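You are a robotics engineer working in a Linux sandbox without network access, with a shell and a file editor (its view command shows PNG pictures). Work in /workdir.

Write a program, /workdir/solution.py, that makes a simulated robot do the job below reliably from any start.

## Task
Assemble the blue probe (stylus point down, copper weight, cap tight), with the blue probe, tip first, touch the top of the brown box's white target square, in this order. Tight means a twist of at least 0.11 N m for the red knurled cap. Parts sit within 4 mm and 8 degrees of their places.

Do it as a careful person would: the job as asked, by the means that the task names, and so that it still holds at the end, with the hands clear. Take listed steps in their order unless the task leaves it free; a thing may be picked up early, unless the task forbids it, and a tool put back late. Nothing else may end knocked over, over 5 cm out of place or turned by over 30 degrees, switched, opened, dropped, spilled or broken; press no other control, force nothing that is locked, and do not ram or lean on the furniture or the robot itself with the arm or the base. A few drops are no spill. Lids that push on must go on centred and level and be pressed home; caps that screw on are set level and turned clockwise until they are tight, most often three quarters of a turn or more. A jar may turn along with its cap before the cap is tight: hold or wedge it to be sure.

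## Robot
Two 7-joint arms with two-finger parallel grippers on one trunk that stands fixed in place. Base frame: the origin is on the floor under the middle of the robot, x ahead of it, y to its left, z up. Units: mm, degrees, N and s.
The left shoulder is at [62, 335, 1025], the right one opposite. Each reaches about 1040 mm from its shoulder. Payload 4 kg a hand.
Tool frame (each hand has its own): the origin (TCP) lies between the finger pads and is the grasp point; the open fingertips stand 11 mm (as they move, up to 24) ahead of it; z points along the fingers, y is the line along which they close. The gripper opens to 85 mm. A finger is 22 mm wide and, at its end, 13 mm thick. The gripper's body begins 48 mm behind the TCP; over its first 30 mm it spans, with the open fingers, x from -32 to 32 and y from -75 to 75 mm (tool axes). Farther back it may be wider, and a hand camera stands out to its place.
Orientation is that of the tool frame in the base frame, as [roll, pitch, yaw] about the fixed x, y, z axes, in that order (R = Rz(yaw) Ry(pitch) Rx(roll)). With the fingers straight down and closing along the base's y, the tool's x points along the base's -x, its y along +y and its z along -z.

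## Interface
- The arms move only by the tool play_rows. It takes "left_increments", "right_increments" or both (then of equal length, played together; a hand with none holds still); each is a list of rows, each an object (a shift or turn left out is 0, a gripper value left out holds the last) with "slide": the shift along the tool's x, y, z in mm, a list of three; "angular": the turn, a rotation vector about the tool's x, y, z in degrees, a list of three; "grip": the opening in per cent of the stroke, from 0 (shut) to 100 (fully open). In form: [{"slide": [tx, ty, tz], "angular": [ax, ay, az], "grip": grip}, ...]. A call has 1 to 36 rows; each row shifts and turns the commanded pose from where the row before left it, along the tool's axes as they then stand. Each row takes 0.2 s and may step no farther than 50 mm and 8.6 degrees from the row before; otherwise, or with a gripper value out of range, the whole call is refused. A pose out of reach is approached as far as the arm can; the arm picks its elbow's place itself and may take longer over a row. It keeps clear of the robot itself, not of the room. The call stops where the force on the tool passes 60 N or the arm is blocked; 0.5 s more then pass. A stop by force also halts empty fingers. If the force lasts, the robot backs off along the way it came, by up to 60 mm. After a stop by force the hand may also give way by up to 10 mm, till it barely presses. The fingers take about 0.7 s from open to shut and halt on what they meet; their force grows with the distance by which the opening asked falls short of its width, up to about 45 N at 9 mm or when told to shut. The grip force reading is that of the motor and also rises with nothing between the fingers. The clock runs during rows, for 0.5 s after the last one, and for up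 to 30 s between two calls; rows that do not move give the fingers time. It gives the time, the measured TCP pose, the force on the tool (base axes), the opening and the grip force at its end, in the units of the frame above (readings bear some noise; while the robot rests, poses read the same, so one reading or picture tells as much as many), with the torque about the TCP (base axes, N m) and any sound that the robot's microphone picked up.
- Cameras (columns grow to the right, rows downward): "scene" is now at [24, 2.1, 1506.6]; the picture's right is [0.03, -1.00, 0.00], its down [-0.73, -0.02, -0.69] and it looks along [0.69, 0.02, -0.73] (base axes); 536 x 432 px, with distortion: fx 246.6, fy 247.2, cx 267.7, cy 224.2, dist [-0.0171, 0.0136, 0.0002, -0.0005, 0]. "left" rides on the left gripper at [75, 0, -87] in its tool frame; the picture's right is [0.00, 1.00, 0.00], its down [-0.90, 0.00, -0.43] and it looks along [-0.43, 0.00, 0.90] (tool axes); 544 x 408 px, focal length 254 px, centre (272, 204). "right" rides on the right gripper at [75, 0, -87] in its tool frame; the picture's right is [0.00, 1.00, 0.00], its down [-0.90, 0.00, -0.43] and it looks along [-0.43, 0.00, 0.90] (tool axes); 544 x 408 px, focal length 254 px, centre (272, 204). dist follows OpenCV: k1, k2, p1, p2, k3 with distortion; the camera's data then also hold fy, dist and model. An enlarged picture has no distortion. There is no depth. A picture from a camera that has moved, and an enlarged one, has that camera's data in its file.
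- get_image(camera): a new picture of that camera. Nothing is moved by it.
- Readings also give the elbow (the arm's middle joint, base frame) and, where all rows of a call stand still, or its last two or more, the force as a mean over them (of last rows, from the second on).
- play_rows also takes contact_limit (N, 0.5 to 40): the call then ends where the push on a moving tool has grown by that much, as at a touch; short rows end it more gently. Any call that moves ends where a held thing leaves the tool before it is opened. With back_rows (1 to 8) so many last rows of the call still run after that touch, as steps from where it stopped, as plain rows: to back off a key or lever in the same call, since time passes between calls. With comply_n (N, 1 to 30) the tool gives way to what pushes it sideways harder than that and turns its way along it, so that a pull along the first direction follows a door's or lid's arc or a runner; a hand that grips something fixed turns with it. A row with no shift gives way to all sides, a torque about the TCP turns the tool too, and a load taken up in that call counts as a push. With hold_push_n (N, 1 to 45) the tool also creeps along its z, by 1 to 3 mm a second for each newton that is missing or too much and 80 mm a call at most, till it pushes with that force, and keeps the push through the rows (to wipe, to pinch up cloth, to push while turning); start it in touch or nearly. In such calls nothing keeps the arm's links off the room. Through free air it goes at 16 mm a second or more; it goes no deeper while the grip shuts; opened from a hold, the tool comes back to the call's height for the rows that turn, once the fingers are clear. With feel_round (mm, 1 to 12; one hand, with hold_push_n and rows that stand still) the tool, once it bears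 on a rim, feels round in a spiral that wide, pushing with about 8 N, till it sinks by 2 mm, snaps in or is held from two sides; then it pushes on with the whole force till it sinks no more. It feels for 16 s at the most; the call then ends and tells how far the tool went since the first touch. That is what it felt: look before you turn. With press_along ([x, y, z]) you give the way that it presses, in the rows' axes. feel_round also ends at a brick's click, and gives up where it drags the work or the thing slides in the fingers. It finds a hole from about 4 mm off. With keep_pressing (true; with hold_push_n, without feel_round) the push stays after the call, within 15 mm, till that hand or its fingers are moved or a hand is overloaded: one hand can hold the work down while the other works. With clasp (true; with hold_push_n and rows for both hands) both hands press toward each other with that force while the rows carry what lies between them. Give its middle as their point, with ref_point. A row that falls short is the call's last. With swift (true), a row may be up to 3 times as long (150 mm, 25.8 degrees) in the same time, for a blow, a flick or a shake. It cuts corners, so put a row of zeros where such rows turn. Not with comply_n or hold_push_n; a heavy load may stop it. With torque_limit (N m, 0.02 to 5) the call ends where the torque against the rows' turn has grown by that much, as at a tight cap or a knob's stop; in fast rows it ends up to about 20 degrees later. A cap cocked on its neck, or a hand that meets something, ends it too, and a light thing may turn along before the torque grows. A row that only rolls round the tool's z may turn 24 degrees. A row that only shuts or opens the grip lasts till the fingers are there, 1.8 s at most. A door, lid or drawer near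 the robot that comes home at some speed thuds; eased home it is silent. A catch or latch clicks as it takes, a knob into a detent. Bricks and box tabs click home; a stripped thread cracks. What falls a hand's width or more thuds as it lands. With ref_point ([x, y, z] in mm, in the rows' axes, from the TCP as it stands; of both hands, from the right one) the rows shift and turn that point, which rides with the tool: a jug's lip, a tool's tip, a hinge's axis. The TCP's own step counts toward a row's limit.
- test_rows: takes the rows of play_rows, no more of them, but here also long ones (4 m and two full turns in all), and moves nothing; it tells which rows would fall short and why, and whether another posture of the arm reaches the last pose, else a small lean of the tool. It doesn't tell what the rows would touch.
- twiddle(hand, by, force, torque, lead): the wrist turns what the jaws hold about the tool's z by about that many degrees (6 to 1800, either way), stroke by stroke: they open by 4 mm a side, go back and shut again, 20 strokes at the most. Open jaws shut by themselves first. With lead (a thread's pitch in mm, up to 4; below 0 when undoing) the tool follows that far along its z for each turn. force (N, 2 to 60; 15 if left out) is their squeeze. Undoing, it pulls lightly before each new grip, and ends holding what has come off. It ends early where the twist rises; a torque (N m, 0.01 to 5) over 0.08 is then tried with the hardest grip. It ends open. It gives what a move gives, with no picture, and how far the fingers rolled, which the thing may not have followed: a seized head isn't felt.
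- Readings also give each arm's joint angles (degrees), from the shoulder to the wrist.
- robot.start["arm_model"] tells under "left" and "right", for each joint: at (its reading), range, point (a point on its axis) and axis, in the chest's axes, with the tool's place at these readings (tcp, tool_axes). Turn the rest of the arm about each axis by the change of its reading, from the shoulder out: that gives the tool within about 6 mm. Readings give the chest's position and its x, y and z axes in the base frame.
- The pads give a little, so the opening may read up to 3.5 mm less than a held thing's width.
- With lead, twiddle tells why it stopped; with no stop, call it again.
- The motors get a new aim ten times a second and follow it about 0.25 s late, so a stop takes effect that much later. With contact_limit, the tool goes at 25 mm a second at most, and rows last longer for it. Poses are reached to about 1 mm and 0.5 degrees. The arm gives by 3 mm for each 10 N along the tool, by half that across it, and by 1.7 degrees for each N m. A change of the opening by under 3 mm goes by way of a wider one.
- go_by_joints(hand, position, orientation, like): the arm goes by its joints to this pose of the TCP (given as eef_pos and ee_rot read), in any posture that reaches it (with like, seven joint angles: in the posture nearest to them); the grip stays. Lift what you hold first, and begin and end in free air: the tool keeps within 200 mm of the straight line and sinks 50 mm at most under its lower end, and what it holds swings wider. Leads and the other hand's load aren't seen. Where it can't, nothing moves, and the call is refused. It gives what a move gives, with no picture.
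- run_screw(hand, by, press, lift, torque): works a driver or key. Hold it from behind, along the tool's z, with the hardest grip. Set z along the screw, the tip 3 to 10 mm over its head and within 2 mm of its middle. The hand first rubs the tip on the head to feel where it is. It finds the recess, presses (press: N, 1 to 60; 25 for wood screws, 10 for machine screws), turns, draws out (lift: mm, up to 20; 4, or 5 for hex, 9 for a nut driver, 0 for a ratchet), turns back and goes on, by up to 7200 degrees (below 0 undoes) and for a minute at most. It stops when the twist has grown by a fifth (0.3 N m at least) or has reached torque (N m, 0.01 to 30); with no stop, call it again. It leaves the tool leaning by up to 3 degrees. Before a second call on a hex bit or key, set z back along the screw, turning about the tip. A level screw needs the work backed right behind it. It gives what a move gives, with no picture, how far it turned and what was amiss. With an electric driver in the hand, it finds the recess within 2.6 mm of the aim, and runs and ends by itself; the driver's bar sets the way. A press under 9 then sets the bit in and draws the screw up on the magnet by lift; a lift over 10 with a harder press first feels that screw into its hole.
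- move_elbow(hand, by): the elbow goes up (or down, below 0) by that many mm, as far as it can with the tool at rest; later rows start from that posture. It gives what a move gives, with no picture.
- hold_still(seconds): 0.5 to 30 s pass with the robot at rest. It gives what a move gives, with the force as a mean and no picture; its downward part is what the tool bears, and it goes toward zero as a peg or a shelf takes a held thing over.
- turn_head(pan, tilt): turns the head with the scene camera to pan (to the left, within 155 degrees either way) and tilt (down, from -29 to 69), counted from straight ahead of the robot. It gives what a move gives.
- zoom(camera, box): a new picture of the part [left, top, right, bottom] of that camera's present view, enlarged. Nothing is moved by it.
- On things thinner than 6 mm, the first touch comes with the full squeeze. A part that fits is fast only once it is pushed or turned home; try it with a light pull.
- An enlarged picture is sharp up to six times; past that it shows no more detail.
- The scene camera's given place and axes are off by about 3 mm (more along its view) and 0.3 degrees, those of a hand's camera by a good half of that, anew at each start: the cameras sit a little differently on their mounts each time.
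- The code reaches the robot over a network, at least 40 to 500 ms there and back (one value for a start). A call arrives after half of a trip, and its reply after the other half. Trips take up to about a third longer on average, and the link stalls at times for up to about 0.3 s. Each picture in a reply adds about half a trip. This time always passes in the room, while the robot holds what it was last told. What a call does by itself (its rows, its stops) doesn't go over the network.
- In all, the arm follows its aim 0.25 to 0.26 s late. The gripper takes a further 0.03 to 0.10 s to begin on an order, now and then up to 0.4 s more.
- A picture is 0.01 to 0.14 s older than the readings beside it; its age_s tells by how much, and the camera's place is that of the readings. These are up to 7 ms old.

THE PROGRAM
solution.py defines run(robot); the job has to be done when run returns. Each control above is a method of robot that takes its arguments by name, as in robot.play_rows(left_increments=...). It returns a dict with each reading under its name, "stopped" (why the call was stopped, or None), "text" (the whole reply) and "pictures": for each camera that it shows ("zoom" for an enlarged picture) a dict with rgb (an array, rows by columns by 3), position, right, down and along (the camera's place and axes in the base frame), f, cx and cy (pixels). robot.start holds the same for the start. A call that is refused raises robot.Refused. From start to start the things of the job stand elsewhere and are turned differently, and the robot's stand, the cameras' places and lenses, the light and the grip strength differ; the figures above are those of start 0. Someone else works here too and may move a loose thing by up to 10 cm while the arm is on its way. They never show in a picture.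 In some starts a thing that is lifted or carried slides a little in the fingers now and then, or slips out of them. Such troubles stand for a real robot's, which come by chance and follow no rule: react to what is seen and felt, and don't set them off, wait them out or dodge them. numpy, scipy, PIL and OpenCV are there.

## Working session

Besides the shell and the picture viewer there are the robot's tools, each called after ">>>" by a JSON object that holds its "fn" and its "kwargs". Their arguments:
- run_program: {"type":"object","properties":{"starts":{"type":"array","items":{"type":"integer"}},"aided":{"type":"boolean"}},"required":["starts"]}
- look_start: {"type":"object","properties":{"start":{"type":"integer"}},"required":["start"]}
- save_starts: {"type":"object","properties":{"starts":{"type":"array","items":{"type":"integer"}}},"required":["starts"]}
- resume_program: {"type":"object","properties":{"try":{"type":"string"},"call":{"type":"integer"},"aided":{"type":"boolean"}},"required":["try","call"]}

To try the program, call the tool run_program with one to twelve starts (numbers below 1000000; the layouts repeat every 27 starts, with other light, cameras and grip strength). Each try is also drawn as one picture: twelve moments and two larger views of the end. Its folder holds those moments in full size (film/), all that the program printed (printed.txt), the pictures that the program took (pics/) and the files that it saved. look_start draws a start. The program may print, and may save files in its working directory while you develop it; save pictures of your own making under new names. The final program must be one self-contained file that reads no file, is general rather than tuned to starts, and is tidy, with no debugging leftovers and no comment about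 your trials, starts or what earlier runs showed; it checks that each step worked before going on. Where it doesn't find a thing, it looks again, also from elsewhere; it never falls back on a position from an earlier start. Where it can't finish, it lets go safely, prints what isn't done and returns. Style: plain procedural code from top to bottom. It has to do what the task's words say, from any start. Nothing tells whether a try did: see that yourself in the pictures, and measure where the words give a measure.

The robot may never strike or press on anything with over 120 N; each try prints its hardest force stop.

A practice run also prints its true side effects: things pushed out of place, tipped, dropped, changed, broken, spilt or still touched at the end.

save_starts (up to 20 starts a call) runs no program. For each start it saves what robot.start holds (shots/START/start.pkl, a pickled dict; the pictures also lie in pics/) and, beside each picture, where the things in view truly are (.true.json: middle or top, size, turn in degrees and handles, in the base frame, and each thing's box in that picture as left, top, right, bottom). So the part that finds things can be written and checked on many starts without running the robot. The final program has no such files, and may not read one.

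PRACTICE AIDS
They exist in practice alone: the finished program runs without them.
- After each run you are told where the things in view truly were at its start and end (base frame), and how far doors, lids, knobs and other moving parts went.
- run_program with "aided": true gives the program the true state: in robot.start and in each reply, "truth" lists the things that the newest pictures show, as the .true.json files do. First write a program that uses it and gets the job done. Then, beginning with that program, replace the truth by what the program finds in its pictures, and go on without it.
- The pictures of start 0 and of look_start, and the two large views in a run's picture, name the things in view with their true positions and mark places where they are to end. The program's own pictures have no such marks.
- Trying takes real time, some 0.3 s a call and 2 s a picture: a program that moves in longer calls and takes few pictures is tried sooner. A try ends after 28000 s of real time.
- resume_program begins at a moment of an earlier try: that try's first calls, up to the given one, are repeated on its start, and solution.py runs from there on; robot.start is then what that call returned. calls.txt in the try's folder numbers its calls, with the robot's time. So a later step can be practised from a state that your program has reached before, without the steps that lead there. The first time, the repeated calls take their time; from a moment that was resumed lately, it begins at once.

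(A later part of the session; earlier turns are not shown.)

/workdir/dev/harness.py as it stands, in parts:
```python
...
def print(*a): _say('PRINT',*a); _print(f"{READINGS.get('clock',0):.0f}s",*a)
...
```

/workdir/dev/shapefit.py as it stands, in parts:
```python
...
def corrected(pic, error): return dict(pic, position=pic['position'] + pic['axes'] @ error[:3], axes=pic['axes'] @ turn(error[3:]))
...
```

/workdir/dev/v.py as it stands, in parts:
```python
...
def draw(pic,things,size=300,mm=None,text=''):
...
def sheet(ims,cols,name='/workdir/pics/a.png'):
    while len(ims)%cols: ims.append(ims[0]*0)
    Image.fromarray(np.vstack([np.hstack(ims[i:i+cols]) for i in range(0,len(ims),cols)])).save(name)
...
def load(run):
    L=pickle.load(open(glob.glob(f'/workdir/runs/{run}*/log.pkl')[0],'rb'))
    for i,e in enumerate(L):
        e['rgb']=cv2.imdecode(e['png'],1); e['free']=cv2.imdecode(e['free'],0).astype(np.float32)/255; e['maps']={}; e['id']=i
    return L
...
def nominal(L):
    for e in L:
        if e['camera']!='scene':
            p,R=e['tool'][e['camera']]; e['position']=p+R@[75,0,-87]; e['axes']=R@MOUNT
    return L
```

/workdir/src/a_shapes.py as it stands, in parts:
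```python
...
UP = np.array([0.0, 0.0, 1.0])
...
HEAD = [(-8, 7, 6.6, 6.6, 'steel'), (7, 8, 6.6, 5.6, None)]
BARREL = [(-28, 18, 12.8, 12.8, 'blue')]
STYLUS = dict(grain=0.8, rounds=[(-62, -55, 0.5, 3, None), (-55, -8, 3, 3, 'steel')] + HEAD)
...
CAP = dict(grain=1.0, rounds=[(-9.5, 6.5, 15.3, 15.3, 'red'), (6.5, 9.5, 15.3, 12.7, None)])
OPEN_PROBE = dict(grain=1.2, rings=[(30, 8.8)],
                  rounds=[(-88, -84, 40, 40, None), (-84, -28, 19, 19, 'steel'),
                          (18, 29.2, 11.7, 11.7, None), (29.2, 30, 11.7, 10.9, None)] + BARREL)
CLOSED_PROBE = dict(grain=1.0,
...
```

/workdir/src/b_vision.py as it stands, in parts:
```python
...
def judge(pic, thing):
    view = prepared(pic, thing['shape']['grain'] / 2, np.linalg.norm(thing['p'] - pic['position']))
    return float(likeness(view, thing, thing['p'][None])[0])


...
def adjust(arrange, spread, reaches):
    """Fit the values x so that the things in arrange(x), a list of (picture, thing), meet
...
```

```bash
cd /workdir && cat src/e_handle.py src/f_job.py
```

```text
# ---------------------------------------------------------------- choosing poses

# Per part: its width, how far down its axis the pads reach, how far ahead of the TCP
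# its axis passes, and the angles between fingers and axis at which it can be handled.
GRIPS = dict(stylus=dict(width=14, down_to=-3, ahead=17.5, angles=range(20, 101, 10)),
             weight=dict(width=14, down_to=-2, ahead=17.5, angles=range(20, 101, 10)),
             cap=dict(width=31, down_to=-5, ahead=12, angles=range(0, 101, 10)),
             probe=dict(width=26, down_to=-9, ahead=12, angles=(75, 85, 90)))
CELL = 2.0              # of the height maps, which span 700 mm round the stand


def map_heights(target=None):
    """Height maps of what the hands must miss, each with a price for every point that dips in."""
    table, stand, box = WORLD['table'], WORLD['stand']['p'], WORLD['box']
    steps = np.arange(-700, 700, CELL)
    ground = np.dstack([*np.meshgrid(stand[0] + steps, stand[1] + steps), np.full((len(steps),) * 2, table)])
    radius = np.linalg.norm((ground - stand)[..., :2], axis=-1)
    known = np.select([radius < 16, radius < 20, within(BOX, (ground + UP * 30 - box['p']) @ box['R'])], [130, 60, 66])

    # Whatever else stands out from the dark table is taken to be as tall as its picture allows.
    pic = dict(WORLD['survey'], free=np.ones_like(WORLD['survey']['free']))
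    if target:
        blank_out(pic, edges_in(pic, target)[1])
    brightness = cv2.blur(pic['rgb'].max(axis=2).astype(np.float32), (3, 3))
    clutter = (brightness > 1.9 * np.percentile(brightness, 25)) * (colour_maps(pic['rgb'])['brown'] < 0.5) * pic['free']
    clutter = cv2.morphologyEx(clutter, cv2.MORPH_OPEN, np.ones((5, 5)))
    layers = [sample(clutter, project(pic, ground + UP * h)) > 0.5 for h in range(4, 40, 8)]
    unknown = 8 * np.cumprod(layers, axis=0).sum(axis=0)

    def widened(heights, mm):
        kernel = cv2.getStructuringElement(cv2.MORPH_ELLIPSE, (2 * int(mm / CELL) + 1,) * 2)
        heights = cv2.dilate(heights.astype(np.float32), kernel)
        return table + heights + mm * (heights > 0)

    WORLD['heights'] = [(widened(known, 4), 3.0), (widened(known, 14), 0.1), (widened(unknown, 4), 0.1)]


def hand_points(opening):
    grids = [np.meshgrid(*(np.linspace(a, b, int((b - a) / 14) + 2) for a, b in zip(*block))) for block in hand_blocks(opening)]
    return np.vstack([np.column_stack([g.ravel() for g in grid]) for grid in grids])


def effort(hand, p, R, points):
    """How awkward a pose is for the arm and how crowded it is there."""
    strain = posture(hand, p, R)[0]
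    if strain < np.inf:
        points = p + points @ R.T
        column, row = np.clip((points - WORLD['stand']['p'] + 700)[:, :2] / CELL + 0.5, 0, 1400 / CELL - 1).astype(int).T
        strain += sum(price * np.sum(points[:, 2] < heights[row, column]) for heights, price in WORLD['heights'])
    return strain


def upright_at(hand, goal, offset, angle, points):
    """The easiest pose that holds a part upright at the goal: (effort, p, R)."""
    poses = [(goal - R @ offset, R) for R in (frame(heading, angle) for heading in range(0, 360, 10))]
    return min(((effort(hand, p, R, points), p, R) for p, R in poses), key=lambda option: option[0])


def grip_offset(name, angle, ahead):
    """Where a part's origin lies in tool axes when it is gripped at this angle."""
    c, s = np.cos(np.radians(angle)), np.sin(np.radians(angle))
    pad_end = (finger_reach(GRIPS[name]['width']) - 4 - ahead) * c + 7 * s + 4
    return UP * ahead - np.array([s, 0, -c]) * (GRIPS[name]['down_to'] + pad_end)


def plan_grasp(name, thing):
    """The easiest way to take a part such that it can go upright into the probe: (hand, p, R)."""
    width, axis = GRIPS[name]['width'], thing['R'][:, 2]
    points, mouth = hand_points(width + 18), WORLD['stand']['p'] + UP * 36
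    upright = abs(axis[2]) > 0.95
    axes = [UP] if upright else [axis, -axis] if name == 'weight' else [axis]
    options = []
    for hand in SIDE:
        for angle in GRIPS[name]['angles']:
            later = upright_at(hand, mouth, grip_offset(name, angle, GRIPS[name]['ahead']), angle, points)[0]
            for x, y, z in axes:
                for spin in range(0, 360, 10):
                    R = tilted(np.degrees(np.arctan2(y, x)), np.degrees(np.arccos(z))) @ frame(spin, angle)
                    if R[2, 2] > -0.6:
                        continue
                    # The fingertips must stay above what a lying part rests on.
                    room = width / 2 - 1.5 - 7 * abs(R[2, 0]) - (width / 2 + 18) * abs(R[2, 1])
                    bite = min(finger_reach(width) - GRIPS[name]['ahead'], np.inf if upright else (room - 4) / -R[2, 2] + 4)
                    p = thing['p'] - R @ grip_offset(name, angle, finger_reach(width) - bite)
                    cost = later + (angle / 45) ** 2 + max(5.5 - bite, 0) ** 3
                    options.append((cost + effort(hand, p, R, points), hand, p, R))
    cost, hand, p, R = min(options, key=lambda option: option[0])
    if cost > 150:
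        raise Setback(f'no hand can get at the {name}')
    return hand, p, R


# ---------------------------------------------------------------- taking and placing

def in_tool_axes(hand, thing):
    p, R = tool_pose(hand)
    return dict(thing, p=(thing['p'] - p) @ R, R=R.T @ thing['R'])


def held_thing(hand):
    p, R = tool_pose(hand)
    return dict(HELD[hand], p=p + R @ HELD[hand]['p'], R=R @ HELD[hand]['R'])


def held_angle(hand):
    x, _, z = HELD[hand]['R'][:, 2]
    return np.degrees(np.arctan2(x, -z))


def lower_to(robot, hand, p, R, spare=3):
    """Go down to a pose, giving up at a touch on the way."""
    if not slide(robot, hand, p, R, step=5, contact_limit=5):
        if np.linalg.norm(tool_pose(hand)[0] - p) > spare:
            raise Setback(f'the {hand} hand was stopped on its way down')
        shift(robot, hand, UP)


def close_on(robot, hand, name, thing, shape):
    grip(robot, hand, 0)
    if not -4.5 < gap(hand) - GRIPS[name]['width'] < 2.5:
        raise Setback(f'the fingers did not close on the {name}')
    held = in_tool_axes(hand, thing)
    x, _, z = held['R'][:, 2] * (np.sign(held['R'][0, 2]) if name == 'weight' else 1)
    HELD[hand] = dict(name=name, shape=shape, p=held['p'] * [1, 0, 1], R=turn([0, np.degrees(np.arctan2(x, z)), 0]),
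                      taken_at=AIM[hand])


def pick_up(robot, name, thing, shape):
    """Take a part that has been located. Returns the hand that holds it."""
    map_heights(thing)
    hand, p, R = plan_grasp(name, thing)
    park(robot, other(hand))
    go_over(robot, hand, p, R)
    grip(robot, hand, GRIPS[name]['width'] + 18)
    lower_to(robot, hand, p + UP * 30, R)
    now = refine(thing, [photograph(robot, hand, thing['p'], 90)], (3, 3, 0.3, 1, 1, 2))
    if now['score'] < SURE * 0.7 or np.linalg.norm(now['p'] - thing['p']) > 4:
        raise Setback(f'the {name} is no longer where it was')
    p = p + now['p'] - thing['p']
    lower_to(robot, hand, p, R)
    settle(robot, hand, p)
    close_on(robot, hand, name, now, shape)
    glide(robot, hand, AIM[hand][0] + UP * 35, R, step=8)
    return hand


def check_grip(robot, hand):
    """Make sure that the part is still in the fingers, and measure how it sits there."""
    name = HELD[hand]['name']
    thing = held_thing(hand)
    pic = photograph(robot, hand, thing['p'], 4.5 * GRIPS[name]['width'], hide_hand=False)
    if gap(hand) < GRIPS[name]['width'] - 5:
        raise Setback(f'the {name} has left the fingers')
    thing, R = held_thing(hand), tool_pose(hand)[1]
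    fits = []
    for sunk, swung in [(s, a) for s in (0, 4, 8) for a in (0, -12, 12)]:
        start = dict(thing, p=thing['p'] - UP * sunk, R=turn(R[:, 1] * swung) @ thing['R'])
        fit = refine(start, [pic], (1, 0.4, 1, 0.5, 3, 0.5), (2, 2, 1.5, 1, 1), axes=R)
        fits.append(dict(fit, merit=fit['score'] - 0.01 * sunk - 0.007 * abs(swung)))
    best = max(fits, key=lambda fit: fit['merit'])
    if best['score'] > SURE * 0.5:
        HELD[hand] = in_tool_axes(hand, best)


def bring_over(robot, hand, goal, hover):
    """Carry the held part till it hangs upright, this far above the goal. Returns the pose at the goal."""
    points = hand_points(gap(hand))
    rise(robot, hand)
    check_grip(robot, hand)
    _, p, R = upright_at(hand, goal, HELD[hand]['p'], held_angle(hand), points)
    heading = np.degrees(np.arctan2(R[0, 1], -R[1, 1]))
    go_over(robot, hand, p, R)
    glide(robot, hand, p + UP * hover, R, step=10)
    check_grip(robot, hand)
    R = frame(heading, held_angle(hand))
    p = goal - R @ HELD[hand]['p']
    glide(robot, hand, p + UP * hover, R, step=10)
    return p, R


def lower_into(robot, hand, p, entry, force=3):
    """Lower the held part to the tool's place p; its last mm, so many as entry, are a close fit."""
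    for _ in range(2):
        slide(robot, hand, np.append(AIM[hand][0][:2], p[2] + entry + 3), step=5, contact_limit=force)
        settle(robot, hand, p)
        shift(robot, hand, UP * (p[2] - AIM[hand][0][2]), step=1.5, contact_limit=force)
        if gap(hand) < GRIPS[HELD[hand]['name']]['width'] - 5:
            raise Setback(f'the {HELD[hand]["name"]} has left the fingers')
        if tool_pose(hand)[0][2] < p[2] + entry - 2.5:
            return
        shift(robot, hand, UP * 4)
    raise Setback(f'the {HELD[hand]["name"]} does not go in')


def let_go(robot, hand):
    grip(robot, hand, gap(hand) + 18)
    HELD.pop(hand, None)
    wait(robot)
    glide(robot, hand, AIM[hand][0] + UP * 35, AIM[hand][1], step=10)


def recover(robot):
    """After a setback: set down what is still held, and get both hands clear."""
    for hand in sorted(SIDE, key=lambda h: -AIM[h][0][2]):
        if hand in HELD and gap(hand) > GRIPS[HELD[hand]['name']]['width'] - 5:
            p, R = HELD[hand]['taken_at']
            if np.linalg.norm(AIM[hand][0] - p) > 10:
                go_over(robot, hand, p, R)
                slide(robot, hand, p, R, step=5, contact_limit=4)
        HELD.pop(hand, None)
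        if gap(hand) < 80 and AIM[hand][0][2] < clear_height(hand):
            let_go(robot, hand)
        park(robot, hand)


# ---------------------------------------------------------------- the job

def look_into_probe(robot, hand):
    """A picture from straight above the probe's mouth."""
    mouth = WORLD['stand']['p'] + UP * 30
    R = view_pose(hand, mouth, 0, 25)[1]
    eye = R @ CAMERAS[hand]['position']
    go_over(robot, hand, np.append(mouth[:2] - eye[:2], clear_height(hand)), R)
    return photograph(robot, hand, mouth, 40)


def insert(robot, name, shape):
    """Drop the stylus or the weight into the barrel."""
    spot(robot, 'box', WORLD.get('box', WORLD['stand'])['p'])
    hand = pick_up(robot, name, locate(robot, name), shape)
    lower_end = shape['rounds'][0][0]
    rim = WORLD['stand']['p'] + UP * 30
    p, R = bring_over(robot, hand, rim + UP * (1 - GRIPS[name]['down_to']), -lower_end + 10)
    lower_into(robot, hand, p, 4 if name == 'stylus' else 11)
    let_go(robot, hand)
    look_into_probe(robot, hand)


def cap_on_probe(robot, hand):
    """The cap as it sits on the probe, or None."""
    cap = dict(shape=CAP, p=WORLD['stand']['p'] + UP * 32, R=np.eye(3))
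    pics = [look_from_above(robot, hand, cap['p'], 70, spin) for spin in (-45, 45)]
    cap = max((refine(dict(cap, p=cap['p'] + UP * h), pics, (2, 2, 3, 4, 4, 1)) for h in (-4, 1, 6)), key=lambda t: t['score'])
    return cap if cap['score'] > SURE else None


def set_cap(robot):
    spot(robot, 'box', WORLD['box']['p'])
    hand = pick_up(robot, 'cap', locate(robot, 'cap'), CAP)
    p, R = bring_over(robot, hand, WORLD['stand']['p'] + UP * 32, 20)
    lower_into(robot, hand, p, 7.5)
    let_go(robot, hand)
    cap = cap_on_probe(robot, hand)
    if cap is None:
        raise Setback('the cap does not sit on the probe')
    WORLD['cap'] = cap


def plan_hands():
    """Which hand turns the cap from above, and which holds the barrel from the side."""
    stand, points = WORLD['stand']['p'], hand_points(50)
    plans = []
    for hand in SIDE:
        over = upright_at(hand, stand + UP * 33, grip_offset('cap', 0, 12), 0, points)
        beside = upright_at(other(hand), stand, grip_offset('probe', 85, 12), 85, points)
        plans.append((over[0] + beside[0], hand, over[1:], beside[1:]))
    return min(plans, key=lambda plan: plan[0])[1:]


def hold_barrel(robot, hand, p, R):
    go_over(robot, hand, p, R)
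    grip(robot, hand, 50)
    lower_to(robot, hand, p, R)
    settle(robot, hand, p)
    close_on(robot, hand, 'probe', WORLD['stand'], CLOSED_PROBE)


def tighten_cap(robot):
    spot(robot, 'box', WORLD['box']['p'])
    map_heights()
    turner, (p, R), beside = plan_hands()
    hold_barrel(robot, other(turner), *beside)
    go_over(robot, turner, p, R)
    grip(robot, turner, 45)
    lower_to(robot, turner, p, R)
    settle(robot, turner, p)
    for _ in range(6):
        READINGS.update(robot.twiddle(hand=turner, by=1080, force=25, torque=0.2, lead=1.5))
        AIM[turner] = tool_pose(turner)
        if 'rose to the torque' in READINGS['text']:
            break
    let_go(robot, turner)
    park(robot, turner)
    let_go(robot, other(turner))
    cap = cap_on_probe(robot, other(turner))


def touch_square(robot):
    spot(robot, 'box', WORLD['box']['p'])
    WORLD.setdefault('square', WORLD['box'])
    square = locate(robot, 'square')
    map_heights()
    turner, _, beside = plan_hands()
    hand = other(turner)
    park(robot, turner)
    hold_barrel(robot, hand, *beside)
    glide(robot, hand, AIM[hand][0] + UP * 60, AIM[hand][1], step=8)
    p, R = bring_over(robot, hand, square['p'] + UP * 78, 20)
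    photograph(robot, hand, square['p'], 90)
    slide(robot, hand, p - UP * 20, step=2, contact_limit=2.5)
    photograph(robot, hand, square['p'], 90)
    p, R = bring_over(robot, hand, WORLD['stand']['p'], 60)
    lower_into(robot, hand, p, 8, 5)
    let_go(robot, hand)


def insert_stylus(robot):
    insert(robot, 'stylus', STYLUS)


def insert_weight(robot):
    insert(robot, 'weight', WEIGHT)


STEPS = [(calibrate, 'find the probe'), (insert_stylus, 'put the stylus in'), (insert_weight, 'put the weight in'),
         (set_cap, 'set the cap on'), (tighten_cap, 'tighten the cap'), (touch_square, 'touch the white square')]


def run(robot):
    begin(robot)
    for step, undone in STEPS:
        for _ in range(3):
            try:
                step(robot)
                break
            except (Setback, robot.Refused) as setback:
                print('Setback:', setback)
                recover(robot)
        else:
            print('Not done:', undone)
            return
    recover(robot)
    print('Done.')
```

```bash
cd /workdir && cat dev/harness.py dev/v.py dev/show.py dev/brief.sh dev/shapefit.py dev/t3.py; ls runs
```

```text
# ======== development harness (not part of the final program)
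import pickle as _pk, time as _time, traceback as _tb
_LOG=[]; _TXT=[]; _T={}
_TN={'stylus':('steel stylus',27),'weight':('copper weight',0),'cap':('red knurled cap',0),'stand':('blue probe',9),'probe':('blue probe',9),'box':('brown test box',30),'square':('white target square',2.5)}
def _say(*a): _TXT.append(f"{READINGS.get('clock',0):6.1f} "+' '.join(str(x) for x in a))
def _r(v,n=1): return np.round(np.array(v,float),n).tolist()
def _err(name,t):
    if t is None: return 'None'
    n,z=_TN[name]; tr=_T.get(n); a=t['R'][:,2]
    s=f"{name} p{_r(t['p'])} tilt {np.degrees(np.arccos(np.clip(a[2],-1,1))):.1f} score {t.get('score',0):.2f}"
    if tr: s+=f" ERR{_r(t['p']-a*z-tr['centre'])} truetilt {tr['tilt']}"
    return s
class _Robot:
    def __init__(s,r): s.r=r; s.start=r.start; s.Refused=r.Refused; s.n=0
    def __getattr__(s,k):
        def call(**kw):
            s.n+=1
            try: r=getattr(s.r,k)(**kw)
            except s.Refused as e: _say(f'#{s.n} REFUSED',k,e); raise
            if 'truth' in r: _T.update({t['name']:t for t in r['truth']})
            h=kw.get('hand') or next((x.split('_')[0] for x in kw if x.endswith('increments')),None)
            if k=='test_rows': _say(f'   #{s.n} test',h,'SHORT '+r['text'][:200] if 'would fall short' in r['text'] else 'ok')
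            elif h:
                ex=[l[:230] for l in r['text'].split('\n') if not l.startswith(('left_','right_','chest','head','clock')) and 'joints allow' not in l]
                _TXT.append(f"{r['clock']:6.1f}    #{s.n} {k[:4]} {h[0]} {r[h+'_eef_pos']} {_r(r[h+'_ee_rot'],0)} F{r[h+'_contact_force']} gap {r[h+'_finger_gap']} j{[int(x) for x in r[h+'_joint angles']]} {ex or ''}")
            return r
        return call
def _slim(t): return {k:v for k,v in t.items()} if t else t
def _wrap(name,after):
    f=globals()[name]
    def g(*a,**k):
        r=f(*a,**k); after(r,*a,**k); return r
    globals()[name]=g
import sys as _sys
def _caller():
    f=_sys._getframe(); out=[]
    while f:
        if f.f_code.co_name not in ('g','_caller','_photo','<listcomp>','<lambda>','call') and f.f_code.co_filename==_caller.__code__.co_filename: out.append(f.f_code.co_name)
        f=f.f_back
    return out
def _photo(pic,robot,camera,point,width,**k):
    pic['id']=len(_LOG)
    _LOG.append(dict({k:pic[k] for k in ('position','axes','f','centre')},png=cv2.imencode('.png',pic['rgb'])[1],free=cv2.imencode('.png',(pic['free']*255).astype(np.uint8))[1],camera=camera,point=point,truth=dict(_T),by=_caller(),fits=[],table=WORLD['table'],
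        tool={h:tool_pose(h) for h in SIDE},gap={h:gap(h) for h in SIDE},held={h:dict(v) for h,v in HELD.items()},world={k:v for k,v in WORLD.items() if k not in('survey','heights')}))
    _say(f"pic {pic['id']} {camera} {'<'.join(_caller()[:3])}")
def _refined(t,thing,pics,*a,**k):
    for p in pics:
        if 'id' in p: _LOG[p['id']]['fits'].append(t)
_wrap('photograph',_photo); _wrap('refine',_refined)
_wrap('spot',lambda t,robot,name,p:_say('spot',_err(name,t)))
_wrap('inspect',lambda t,robot,name,p:_say('inspect',_r(p,0),_err(name,t)))
def _inhand(h):
    n,z=_TN[HELD[h]['name']]; tr=_T.get(n); p,R=tool_pose(h)
    return f"true_inhand{_r((tr['centre']+held_thing(h)['R'][:,2]*z-p)@R)}" if tr else ''
_STATES={}
def _step(f):
    def g(robot):
        st=(dict(AIM),dict(HELD),{k:v for k,v in WORLD.items() if k not in('survey','heights')},{c:dict(v,rgb=np.zeros(v['rgb'].shape[:2]+(0,))) for c,v in CAMERAS.items()})
        _STATES[robot.n]=(f.__name__,_pk.dumps(st)); _say('=== STEP',f.__name__,'after call',robot.n)
        r=f(robot)
        if f.__name__=='calibrate': _say('calib',_err('stand',WORLD['stand']),{c:_r(CAMERAS[c]['error'],2) for c in CAMERAS})
        return r
    g.__name__=f.__name__; return g
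STEPS[:]=[(_step(f),t) for f,t in STEPS]
def _resume(name,state,until=None):
    b=begin
    def again(robot):
        b(robot); a,h,w,c=_pk.loads(state); AIM.update(a); HELD.update(h); WORLD.update(w); CAMERAS.update(c)
    globals()['begin']=again
    names=[f.__name__ for f,_ in STEPS]; STEPS[:]=STEPS[names.index(name):names.index(until)+1 if until else None]
_wrap('check_grip',lambda t,robot,h:_say('grip',_r(HELD[h]['p']),round(held_angle(h),1),_inhand(h),_err(HELD[h]['name'],held_thing(h))))
_wrap('close_on',lambda t,robot,h,*a:_say('closed',_r(HELD[h]['p']),round(held_angle(h),1),_inhand(h)))
_wrap('cap_on_probe',lambda t,*a:_say('cap_on',_err('cap',t),_r(t['p']-WORLD['stand']['p']) if t else ''))
_wrap('plan_grasp',lambda t,*a:_say('plan',t[0],_r(t[1]),'z',_r(t[2][:,2],2),'x',_r(t[2][:,0],2)))
_print=print
def print(*a): _say('PRINT',*a); _print(f"{READINGS.get('clock',0):.0f}s",*a)
_run=run
def run(robot):
    t0=_time.time(); c0=_time.process_time(); r=_Robot(robot)
    try: _run(r)
    except Exception: _say(_tb.format_exc()); _print(_tb.format_exc()[-600:])
    _print(f'{r.n} calls {len(_LOG)} pics real {_time.time()-t0:.0f}s cpu {_time.process_time()-c0:.0f}s')
    open('log.txt','w').write('\n'.join(_TXT)+'\n'); _pk.dump(_LOG,open('log.pkl','wb')); _pk.dump(_STATES,open('states.pkl','wb'))
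import pickle,sys,time,glob,os
for f in ('a_shapes','b_vision'): exec(open(f'/workdir/src/{f}.py').read())
from PIL import Image
def as_pic(z):
    return dict(rgb=z['rgb'],position=np.array(z['position'],float),axes=np.column_stack([z['right'],z['down'],z['along']]),f=z['f'],centre=np.array([z['cx'],z['cy']])-0.5,maps={},free=np.ones(z['rgb'].shape[:2],np.float32))
def draw(pic,things,size=300,mm=None,text=''):
    t=things[0]; c=project(pic,t['p']); d=np.linalg.norm(t['p']-pic['position'])
    pts=np.vstack([edges_in(pic,t)[1] for t in things[:1]]); lo,hi=pts.min(0),pts.max(0); c=(lo+hi)/2; h=(hi-lo).max()*0.65
    if mm: h=mm/2*pic['f']/d
    k=size/2/h; M=np.array([[k,0,size/2-k*c[0]],[0,k,size/2-k*c[1]]])
    im=cv2.warpAffine(pic['rgb'],M,(size,size),flags=cv2.INTER_CUBIC)
    for t,col in zip(things,[(0,255,0),(255,255,0),(255,0,255)]):
        for u in edges_in(pic,t)[1]@M[:,:2].T+M[:,2]: cv2.circle(im,(int(u[0]*16),int(u[1]*16)),16,col,-1,cv2.LINE_AA,4)
    cv2.putText(im,text,(2,12),0,0.42,(255,255,0),1,cv2.LINE_AA)
    return im
def sheet(ims,cols,name='/workdir/pics/a.png'):
    while len(ims)%cols: ims.append(ims[0]*0)
    Image.fromarray(np.vstack([np.hstack(ims[i:i+cols]) for i in range(0,len(ims),cols)])).save(name)
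TN={'stylus':'steel stylus','weight':'copper weight','cap':'red knurled cap','stand':'blue probe','probe':'blue probe','box':'brown test box','square':'white target square'}
TZ={'stylus':27,'weight':0,'cap':0,'stand':9,'probe':9,'box':30,'square':2.5}
def load(run):
    L=pickle.load(open(glob.glob(f'/workdir/runs/{run}*/log.pkl')[0],'rb'))
    for i,e in enumerate(L):
        e['rgb']=cv2.imdecode(e['png'],1); e['free']=cv2.imdecode(e['free'],0).astype(np.float32)/255; e['maps']={}; e['id']=i
    return L
def whole(e,things,scale=0.7,text=''):
    im=e['rgb'].copy(); im[e['free']<0.5]=im[e['free']<0.5]//2+np.array([0,0,50],np.uint8)
    for t,col in zip(things,[(0,255,0),(255,255,0),(255,0,255)]):
        for u in edges_in(e,t)[1]: cv2.circle(im,(int(u[0]*16),int(u[1]*16)),22,col,-1,cv2.LINE_AA,4)
    im=cv2.resize(im,(int(544*scale),int(408*scale)),interpolation=cv2.INTER_AREA)
    cv2.putText(im,text,(2,12),0,0.42,(255,255,0),1,cv2.LINE_AA); return im
_c,_s=np.cos(np.radians(25.5)),np.sin(np.radians(25.5))
MOUNT=np.column_stack([[0,1,0],[-_c,0,-_s],[-_s,0,_c]])
def nominal(L):
    for e in L:
        if e['camera']!='scene':
            p,R=e['tool'][e['camera']]; e['position']=p+R@[75,0,-87]; e['axes']=R@MOUNT
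    return L
exec(open('/workdir/dev/v.py').read())
# show.py run cols scale ids...
run=sys.argv[1]; L=load(run); ids=[int(x) for x in sys.argv[4:]] or range(len(L)); ims=[]
for i in ids:
    e=L[i]; F=sorted(e['fits'],key=lambda t:-t['score'])[:1]
    ims.append(whole(e,F,float(sys.argv[3]),f"{i} {e['by'][0]} {F[0]['score']:.2f}" if F else f"{i} {e['by'][0]}"))
sheet(ims,int(sys.argv[2]))
#!/bin/bash
# brief.sh run-glob [pattern]
for d in /workdir/runs/$1*; do echo "--- $d"; grep -v '#[0-9]* \(play\|hold\|test\|go_b\)' $d/log.txt | grep -v ' pic \|spot \|STEP' | sed 's/, /,/g' | grep "${2:-.}" | cut -c1-${3:-200}; done
exec(open('/workdir/dev/v.py').read())
from scipy.optimize import least_squares
np.set_printoptions(precision=2,suppress=True,linewidth=160)
def corrected(pic, error): return dict(pic, position=pic['position'] + pic['axes'] @ error[:3], axes=pic['axes'] @ turn(error[3:]))
def build(verts,secs,rings,grain):
    return dict(grain=grain,rounds=[(verts[a][0],verts[b][0],verts[a][1],verts[b][1],c) for a,b,c in secs],rings=[tuple(verts[i]) for i in rings])
def weights(pts,verts,secs,rings):
    zr=np.c_[pts[:,2],np.hypot(pts[:,0],pts[:,1])]; W=np.zeros((len(pts),len(verts)))
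    for k,q in enumerate(zr):
        d=np.linalg.norm(verts-q,axis=1)
        if d.min()<1e-6: W[k,d.argmin()]=1; continue
        for a,b,_ in secs:
            t=(q[0]-verts[a][0])/(verts[b][0]-verts[a][0])
            if 0<=t<=1 and abs(verts[a][1]*(1-t)+verts[b][1]*t-q[1])<1e-6: W[k,a]=1-t; W[k,b]=t; break
    return W
def bundle(verts,secs,rings,grain,param,vs,arrange,spread,reaches):
    "verts=param(v); arrange(x)->[(pic,p,R)]"
    nv=len(vs); sp=np.r_[vs,spread]; x=np.zeros(len(sp))
    for reach in reaches:
        V=param(x[:nv]); S=build(V,secs,rings,grain); M=[]
        for pic,p,R in arrange(x[nv:]):
            pts,found,normals,w=nearest_edges(pic,dict(shape=S,p=p,R=R),reach); M.append((pts,found,normals,w,weights(pts,V,secs,rings)))
        def misses(x):
            dV=param(x[:nv])-V; out=[]
            for (pic,p,R),(pts,found,normals,w,W) in zip(arrange(x[nv:]),M):
                d=W@dV; q=pts+np.c_[unit(pts[:,:2])*d[:,1:],d[:,0]]
                out.append((((project(pic,p+q@R.T)-pic['centre'])/pic['f']-found)*normals).sum(1))
            return np.concatenate(out)
        m=misses(x); tr=np.concatenate([a[3] for a in M])*400/reach**2
        J=np.column_stack([(misses(x+0.01*e)-m)/0.01 for e in np.eye(len(x))]); c=np.zeros(len(x))
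        for _ in range(6):
            Wt=J.T*tr/(1+((m+J@c)/(reach/3))**2); c=-np.linalg.solve(Wt@J+np.diag(sp**-2),Wt@m+x/sp**2)
        x+=c
    r=m+J@c; W=np.vstack([a[4] for a in M]); w=np.concatenate([a[3]*len(a[3]) for a in M])
    for i,v in enumerate(param(x[:nv])):
        k=W[:,i]>0.999
        if k.any(): print('  vertex',v,'n',k.sum(),'merit %.2f'%w[k].mean(),'mad %.2f'%np.median(np.abs(r[k])))
    return param(x[:nv]),x[nv:]
exec(open('/workdir/dev/shapefit.py').read())
runs=['013_start0','014_start1','014_start5','014_start10']; Ls=[nominal(load(r)) for r in runs]
secs=[(0,1,None),(2,3,'steel'),(4,5,'blue'),(6,7,None),(7,8,None)]; rings=[9]
def param(v):
    return np.array([(-88,40+v[0]),(-84+v[1],40+v[0]),(-84+v[1],19+v[2]),(-28+v[3],19+v[2]),(-28+v[3],12.8+v[4]),(18+v[5],12.8+v[4]),(18+v[5],11.7+v[6]),(28.2+v[7]+v[10],11.7+v[6]),(29+v[7],10.9+v[8]),(29+v[7],8.8+v[9])])
P=[np.array(L[1]['truth']['blue probe']['centre'])+UP*9 for L in Ls]
def arrange(x):
    out=[]
    for k,L in enumerate(Ls):
        y=x[k*15:k*15+15]
        for e in L[1:7]: out.append((corrected(e,y[3:9] if e['camera']=='left' else y[9:]),P[k]+y[:3],np.eye(3)))
    return out
V,x=bundle(None,secs,rings,1.2,param,[2]*10+[0.3],arrange,([0.5,0.5,0.1]+[2,2,2,.2,.2,.2]*2)*4,(6,5,4,3,2,2,1.5,1,1,0.7,0.7,0.5))
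print(x.reshape(4,15))
S=build(V,secs,rings,1.2); ims=[draw(pic,[dict(shape=S,p=p,R=R)],size=460) for pic,p,R in arrange(x)[12:18]]
ims+=[draw(pic,[dict(shape=S,p=p+UP*0,R=R)],size=460) for pic,p,R in arrange(x)[0:2]]
sheet(ims,4)
002_start1
004_start0
005_start0
006_start5
007_start5
008_start5
009_start0
010_start0
011_start0
012_start0
012_start1
012_start10
012_start11
012_start2
012_start3
012_start4
012_start5
012_start6
012_start7
012_start8
012_start9
013_start0
014_start1
014_start10
014_start2
014_start5
```

```bash
cd /workdir && dev/brief.sh 013 . 230; dev/brief.sh 014_start10 . 260; nproc; free -g
```

```text
--- /workdir/runs/013_start0
  62.3 calib stand p[609.7,39.5,887.8] tilt 0.0 score 0.90 ERR[-0.3,-0.5,-0.2] truetilt 0 {'scene': [3.69,1.68,-1.36,0.0,0.0,0.0],'right': [-0.39,-0.01,-1.04,0.09,0.06,0.05],'left': [0.29,0.38,-1.04,-0.13,-0.04,0.04]}
  88.2 inspect [662.0,-31.0,865.0] stylus p[662.0,-31.2,865.2] tilt 4.0 score 0.60 ERR[0.6,-1.3,-0.7] truetilt 2
  88.2 plan left [656.9,-28.2,886.8] z [0.3,-0.17,-0.94] x [0.81,-0.47,0.34]
 113.2 closed [-1.9,0.0,22.9] 16.0
 117.4 grip [-4.4,0.5,25.9] 18.4 stylus p[658.4,-27.5,1008.9] tilt 1.7 score 0.53 ERR[-0.9,0.1,-4.1] truetilt 2
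 121.8 grip [-6.5,0.6,29.0] 18.3 stylus p[606.2,40.1,990.7] tilt 0.6 score 0.47 ERR[-1.8,-0.2,-8.3] truetilt 1
 157.7 inspect [724.0,-79.0,814.0] weight p[693.1,-75.0,841.8] tilt 0.4 score 0.82 ERR[0.1,-1.0,-2.2] truetilt 0
 157.7 plan left [688.5,-71.2,864.3] z [0.26,-0.22,-0.94] x [0.72,-0.6,0.34]
 173.4 closed [-1.3,0.0,22.5] 19.4
 177.6 grip [-4.0,0.4,25.3] 19.5 weight p[691.1,-73.7,963.7] tilt 0.6 score 0.80 ERR[-1.9,0.3,-6.3] truetilt 0
 182.2 grip [-4.9,0.5,29.7] 9.1 weight p[611.0,38.8,939.5] tilt 10.2 score 0.75 ERR[-1.0,-0.2,-10.5] truetilt 1
 214.8 inspect [630.0,106.0,839.0] cap p[658.3,110.5,809.2] tilt 0.9 score 0.85 ERR[0.3,-0.5,0.2] truetilt 0
 214.8 plan left [658.3,110.5,826.5] z [0.0,0.0,-1.0] x [0.34,-0.94,0.0]
 225.5 PRINT Setback: the cap is no longer where it was
 248.2 inspect [714.0,135.0,839.0] cap p[745.6,140.9,809.0] tilt 0.4 score 0.92 ERR[0.6,-0.1,0.0] truetilt 0
 248.2 plan left [744.6,142.7,827.2] z [0.09,-0.15,-0.98] x [0.49,-0.85,0.17]
 262.7 closed [-1.9,-0.0,18.8] 10.5
 267.2 grip [-1.0,0.2,17.3] 10.6 cap p[747.2,142.3,967.6] tilt 5.4 score 0.73 ERR[0.2,-0.7,0.6] truetilt 6
 273.2 grip [-0.2,0.4,16.9] 13.5 cap p[611.1,39.2,941.3] tilt 2.8 score 0.71 ERR[1.1,-0.8,1.3] truetilt 0
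 291.1 cap_on cap p[610.4,39.6,921.0] tilt 1.2 score 0.82 ERR[0.4,-0.4,0.0] truetilt 0 [0.7,0.1,33.2]
 315.0 closed [-2.7,-0.0,12.3] 84.9
 391.3    #204 twid l [610.4,39.9,934.3] [180.0,0.0,150.0] F[-0.1,0.1,-0.4] gap 45.5 j[12,53,-41,52,32,82,165] ['fingers rolled: 900.0','strokes: 6']
 428.6    #205 twid l [609.5,39.6,934.1] [-180.0,-0.0,-36.0] F[-0.1,-0.2,0.3] gap 45.5 j[26,47,-4,54,3,77,6] ['fingers rolled: 171.0','strokes: 4','stopped: the twist at the wrist rose to the torque asked for']
 460.8 cap_on cap p[609.7,38.4,917.8] tilt 1.2 score 0.82 ERR[-0.3,-0.6,1.8] truetilt 0 [-0.0,-1.1,30.0]
 480.8 inspect [709.0,216.0,866.0] square p[709.9,215.7,863.8] tilt 3.3 score 0.85 ERR[-0.3,-0.4,-0.7] truetilt 0
 504.3 closed [-2.1,0.0,12.0] 85.1
 509.1 grip [-0.5,0.4,10.4] 84.8 probe p[610.1,38.0,1048.4] tilt 0.2 score 0.66 ERR[-0.9,-0.9,1.4] truetilt 0
 515.6 grip [-0.0,0.6,10.0] 84.7 probe p[711.4,215.2,962.3] tilt 0.3 score 0.67 ERR[-1.6,-1.7,2.3] truetilt 0
 527.1 grip [-0.9,0.7,10.6] 84.5 probe p[708.8,216.1,1048.2] tilt 0.6 score 0.65 ERR[-1.1,-0.9,1.2] truetilt 0
 534.3 grip [-0.2,0.4,9.9] 84.8 probe p[608.8,37.6,949.4] tilt 0.3 score 0.66 ERR[-0.2,-1.5,2.4] truetilt 0
 560.3 PRINT Done.
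--- /workdir/runs/014_start10
  61.6 calib stand p[651.0,71.1,888.7] tilt 0.0 score 0.87 ERR[-0.0,0.1,0.7] truetilt 0 {'scene': [0.32,-5.09,3.77,0.0,0.0,0.0],'right': [0.11,0.35,-1.55,-0.0,-0.01,0.01],'left': [-0.52,0.73,-0.5,-0.04,-0.07,0.01]}
  84.7 inspect [714.0,-49.0,867.0] stylus p[715.8,-49.9,866.9] tilt 1.1 score 0.71 ERR[0.2,0.7,0.9] truetilt 2
  84.7 plan left [710.7,-46.9,888.4] z [0.3,-0.17,-0.94] x [0.81,-0.47,0.34]
 107.3 closed [-2.2,-0.0,23.3] 19.0 true_inhand[-2.5,-0.4,24.2]
 111.3 grip [-4.1,-0.2,26.8] 19.2 true_inhand[-2.7,-0.8,24.5] stylus p[716.6,-51.9,1013.1] tilt 6.8 score 0.67 ERR[-0.6,-0.4,-2.7] truetilt 8
 115.6 grip [-4.4,-0.2,26.6] 19.0 true_inhand[-2.9,-0.1,24.2] stylus p[651.3,71.1,995.2] tilt 0.4 score 0.51 ERR[-0.6,0.3,-2.8] truetilt 1
 145.8 inspect [732.0,-130.0,808.0] weight p[733.6,-130.8,807.9] tilt 88.9 score 0.68 ERR[0.6,1.2,0.9] truetilt 90
 145.8 plan right [729.0,-142.5,826.5] z [0.07,0.18,-0.98] x [-0.35,-0.92,-0.19]
 162.4 closed [-8.8,-0.0,20.0] 80.3 true_inhand[-7.6,0.5,20.7]
 166.8 grip [-8.7,0.1,20.0] 79.6 true_inhand[-7.4,-0.2,20.9] weight p[734.1,-129.8,972.2] tilt 93.8 score 0.74 ERR[0.1,1.2,1.2] truetilt 87
 168.6 #99 REFUSED go_by_joints it found no way there; nothing moved
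 168.6 PRINT Setback: it found no way there; nothing moved
 203.5 inspect [732.0,-129.0,808.0] weight p[733.7,-130.3,808.0] tilt 89.4 score 0.70 ERR[0.7,0.7,1.0] truetilt 90
 203.5 plan right [729.3,-141.9,826.7] z [0.07,0.17,-0.98] x [-0.35,-0.92,-0.18]
 216.0 PRINT Setback: the weight is no longer where it was
 242.4 inspect [766.0,-97.0,838.0] weight p[800.9,-102.3,807.7] tilt 88.9 score 0.68 ERR[-0.1,0.7,0.7] truetilt 90
 242.4 plan right [788.3,-101.9,826.3] z [0.19,-0.01,-0.98] x [-0.98,0.03,-0.19]
 266.7 PRINT Setback: the right hand was stopped on its way down
 280.6 PRINT Not done: put the weight in
2
               total        used        free      shared  buff/cache   available
Mem:               3           0           3           0           0           3
Swap:              0           0           0
```

View /workdir/start0/pics/000_scene.png

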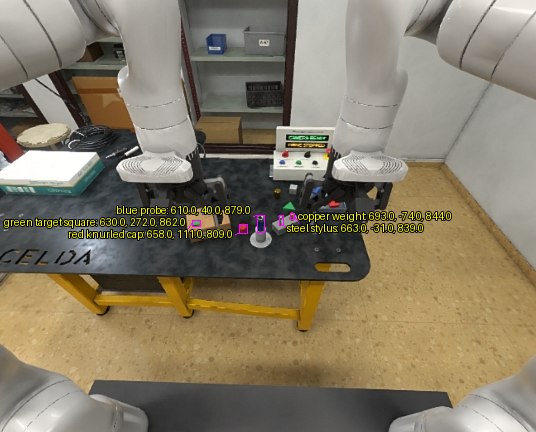

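```bash
cd /workdir && cat > dev/sub.py <<'E'
def sub(f,a,b):
    f='/workdir/src/'+f if '/' not in f else f; s=open(f).read(); assert s.count(a)==1,(s.count(a),a); open(f,'w').write(s.replace(a,b))
E
python - <<'E'
exec(open('/workdir/dev/sub.py').read())
sub('a_shapes.py','''OPEN_PROBE = dict(grain=1.2, rings=[(30, 8.8)],
                  rounds=[(-88, -84, 40, 40, None), (-84, -28, 19, 19, 'steel'),
                          (18, 29.2, 11.7, 11.7, None), (29.2, 30, 11.7, 10.9, None)] + BARREL)''','''OPEN_PROBE = dict(grain=1.2, rings=[(29, 7.2)],
                  rounds=[(-88, -83, 39.8, 39.8, None), (-83, -28, 18.9, 18.9, 'steel'), (18, 29, 10.9, 10.9, None)] + BARREL)''')
sub('a_shapes.py',"(-28, 18, 12.8, 12.8, 'blue')","(-28, 18, 12.85, 12.85, 'blue')")
E
cat > dev/t6.py <<'E'
exec(open('/workdir/dev/shapefit.py').read())
import pickle
runs=['013_start0','014_start1','014_start5','014_start10']; Ls=[nominal(load(r)) for r in runs]
ERR={}
for r,L in zip(runs,Ls):
    P=np.array(L[1]['truth']['blue probe']['centre'])+UP*9
    def arrange(x): return [(corrected(e,x[3:9] if e['camera']=='left' else x[9:]),dict(shape=OPEN_PROBE,p=P+x[:3],R=np.eye(3))) for e in L[1:7]]
    x=adjust(arrange,(9,9,1.5)+(2.5,2.5,2.5,.2,.2,.2)*2,(6,4,3,2,1.5,1,1))
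    print(r,x,[round(judge(*a),2) for a in arrange(x)]); ERR[r]=dict(left=x[3:9],right=x[9:])
    print([(e['id'],e['by'][0][:6] if e['by'][0]!='look_from_above' else e['by'][1][:6]) for e in L[7:] if e['camera']!='scene'])
pickle.dump(ERR,open('/tmp/err.pkl','wb'))
for s in range(0,40,5):
    st=pickle.load(open(f'/workdir/shots/{s}/start.pkl','rb'))
    for h in ('left',):
        R=Rotation.from_euler('xyz',st[h+'_ee_rot'],degrees=True).as_matrix(); z=st['pictures'][h]
        print(s,(np.array(z['position'])-st[h+'_eef_pos'])@R,np.degrees(np.arcsin((R.T@z['along'])[:2])),z['f'],z['cx'],z['cy'],z['rgb'].shape)
E
python dev/t6.py
```

```text
013_start0 [ 0.    0.03 -0.12 -0.21  0.5   0.37 -0.06 -0.03  0.01 -0.46  0.08 -0.99  0.05  0.05  0.03] [0.8, 0.63, 0.72, 0.73, 0.37, 0.59]
[(9, 'inspec'), (10, 'inspec'), (11, 'pick_u'), (12, 'check_'), (13, 'check_'), (14, 'look_i'), (17, 'inspec'), (18, 'inspec'), (19, 'pick_u'), (20, 'check_'), (21, 'check_'), (22, 'look_i'), (25, 'inspec'), (26, 'inspec'), (27, 'pick_u'), (30, 'inspec'), (31, 'inspec'), (32, 'pick_u'), (33, 'check_'), (34, 'check_'), (35, 'cap_on'), (36, 'cap_on'), (38, 'cap_on'), (39, 'cap_on'), (42, 'inspec'), (43, 'inspec'), (44, 'check_'), (45, 'check_'), (46, 'touch_'), (47, 'touch_'), (48, 'check_'), (49, 'check_')]
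014_start1 [ 0.32 -0.44  0.24  1.78  1.52 -1.38 -0.01  0.02 -0.   -0.64  1.08  1.69 -0.07 -0.02  0.02] [0.79, 0.68, 0.82, 0.74, 0.74, 0.79]
[(9, 'inspec'), (10, 'inspec'), (11, 'pick_u'), (12, 'check_'), (13, 'check_'), (14, 'look_i'), (17, 'inspec'), (18, 'inspec'), (19, 'pick_u'), (20, 'check_'), (21, 'check_'), (22, 'look_i'), (25, 'pictur'), (26, 'inspec'), (27, 'inspec'), (28, 'pick_u'), (29, 'check_'), (30, 'check_'), (31, 'cap_on'), (32, 'cap_on'), (34, 'cap_on'), (35, 'cap_on'), (38, 'inspec'), (39, 'inspec'), (40, 'check_'), (41, 'check_'), (42, 'touch_'), (43, 'touch_'), (44, 'check_'), (45, 'check_')]
014_start5 [ 0.06  0.03 -0.26 -0.92  0.31 -1.8   0.   -0.02 -0.03  1.13 -0.15  1.31 -0.08  0.01 -0.01] [0.79, 0.7, 0.78, 0.78, 0.6, 0.8]
[(9, 'inspec'), (10, 'inspec'), (11, 'pick_u'), (12, 'check_'), (13, 'check_'), (14, 'look_i'), (17, 'inspec'), (18, 'inspec'), (19, 'pick_u'), (20, 'check_'), (21, 'check_'), (22, 'look_i'), (25, 'inspec'), (26, 'inspec'), (27, 'pick_u'), (30, 'inspec'), (31, 'inspec'), (32, 'pick_u'), (33, 'check_'), (34, 'check_'), (37, 'inspec'), (38, 'inspec'), (39, 'pick_u'), (40, 'check_'), (41, 'check_')]
014_start10 [-0.44 -0.57 -0.22 -0.13  0.83 -0.5  -0.09 -0.04  0.01 -0.22  0.22 -0.96  0.    0.01  0.01] [0.73, 0.8, 0.76, 0.83, 0.63, 0.74]
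[(9, 'inspec'), (10, 'inspec'), (11, 'pick_u'), (12, 'check_'), (13, 'check_'), (14, 'look_i'), (17, 'inspec'), (18, 'inspec'), (19, 'pick_u'), (20, 'check_'), (23, 'inspec'), (24, 'inspec'), (25, 'pick_u'), (28, 'inspec'), (29, 'inspec'), (30, 'pick_u')]
0 [ 74.8  -0.1 -86.5] [-25.49  -0.03] 253.7 272.0 204.0 (408, 544, 3)
5 [ 74.5  -0.4 -86.4] [-25.47   0.06] 253.7 272.0 204.0 (408, 544, 3)
10 [ 75.6  -0.3 -86.2] [-25.51  -0.05] 253.7 272.0 204.0 (408, 544, 3)
15 [ 75.9   0.4 -86.6] [-25.52   0.  ] 253.7 272.0 204.0 (408, 544, 3)
20 [ 75.5  -0.4 -86.5] [-25.47  -0.01] 253.7 272.0 204.0 (408, 544, 3)
25 [ 74.4  -0.6 -86.3] [-25.61  -0.05] 253.7 272.0 204.0 (408, 544, 3)
30 [ 74.8    0.33 -86.2 ] [-25.52  -0.01] 253.7 272.0 204.0 (408, 544, 3)
35 [ 75.   -0.6 -86.5] [-25.51   0.09] 253.7 272.0 204.0 (408, 544, 3)
```

```bash
cd /workdir && cat > dev/t7.py <<'E'
exec(open('/workdir/dev/shapefit.py').read())
import pickle
ERR=pickle.load(open('/tmp/err.pkl','rb'))
ims=[]
for r,ids in (('013_start0',(1,2,5)),('014_start5',(5,)) ):
    L=nominal(load(r)); P=np.array(L[1]['truth']['blue probe']['centre'])+UP*9
    for i in ids:
        e=corrected(L[i],ERR[r][L[i]['camera']])
        ims.append(draw(e,[dict(shape=OPEN_PROBE,p=P,R=np.eye(3))],size=400))
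for r,ids in (('013_start0',(14,22)),('014_start5',(14,22)) ):
    L=load(r)
    for i in ids: ims.append(cv2.resize(L[i]['rgb'][:,68:476],(400,400)))
sheet(ims,4)
E
python dev/t7.py
```

```text
(no output)
```

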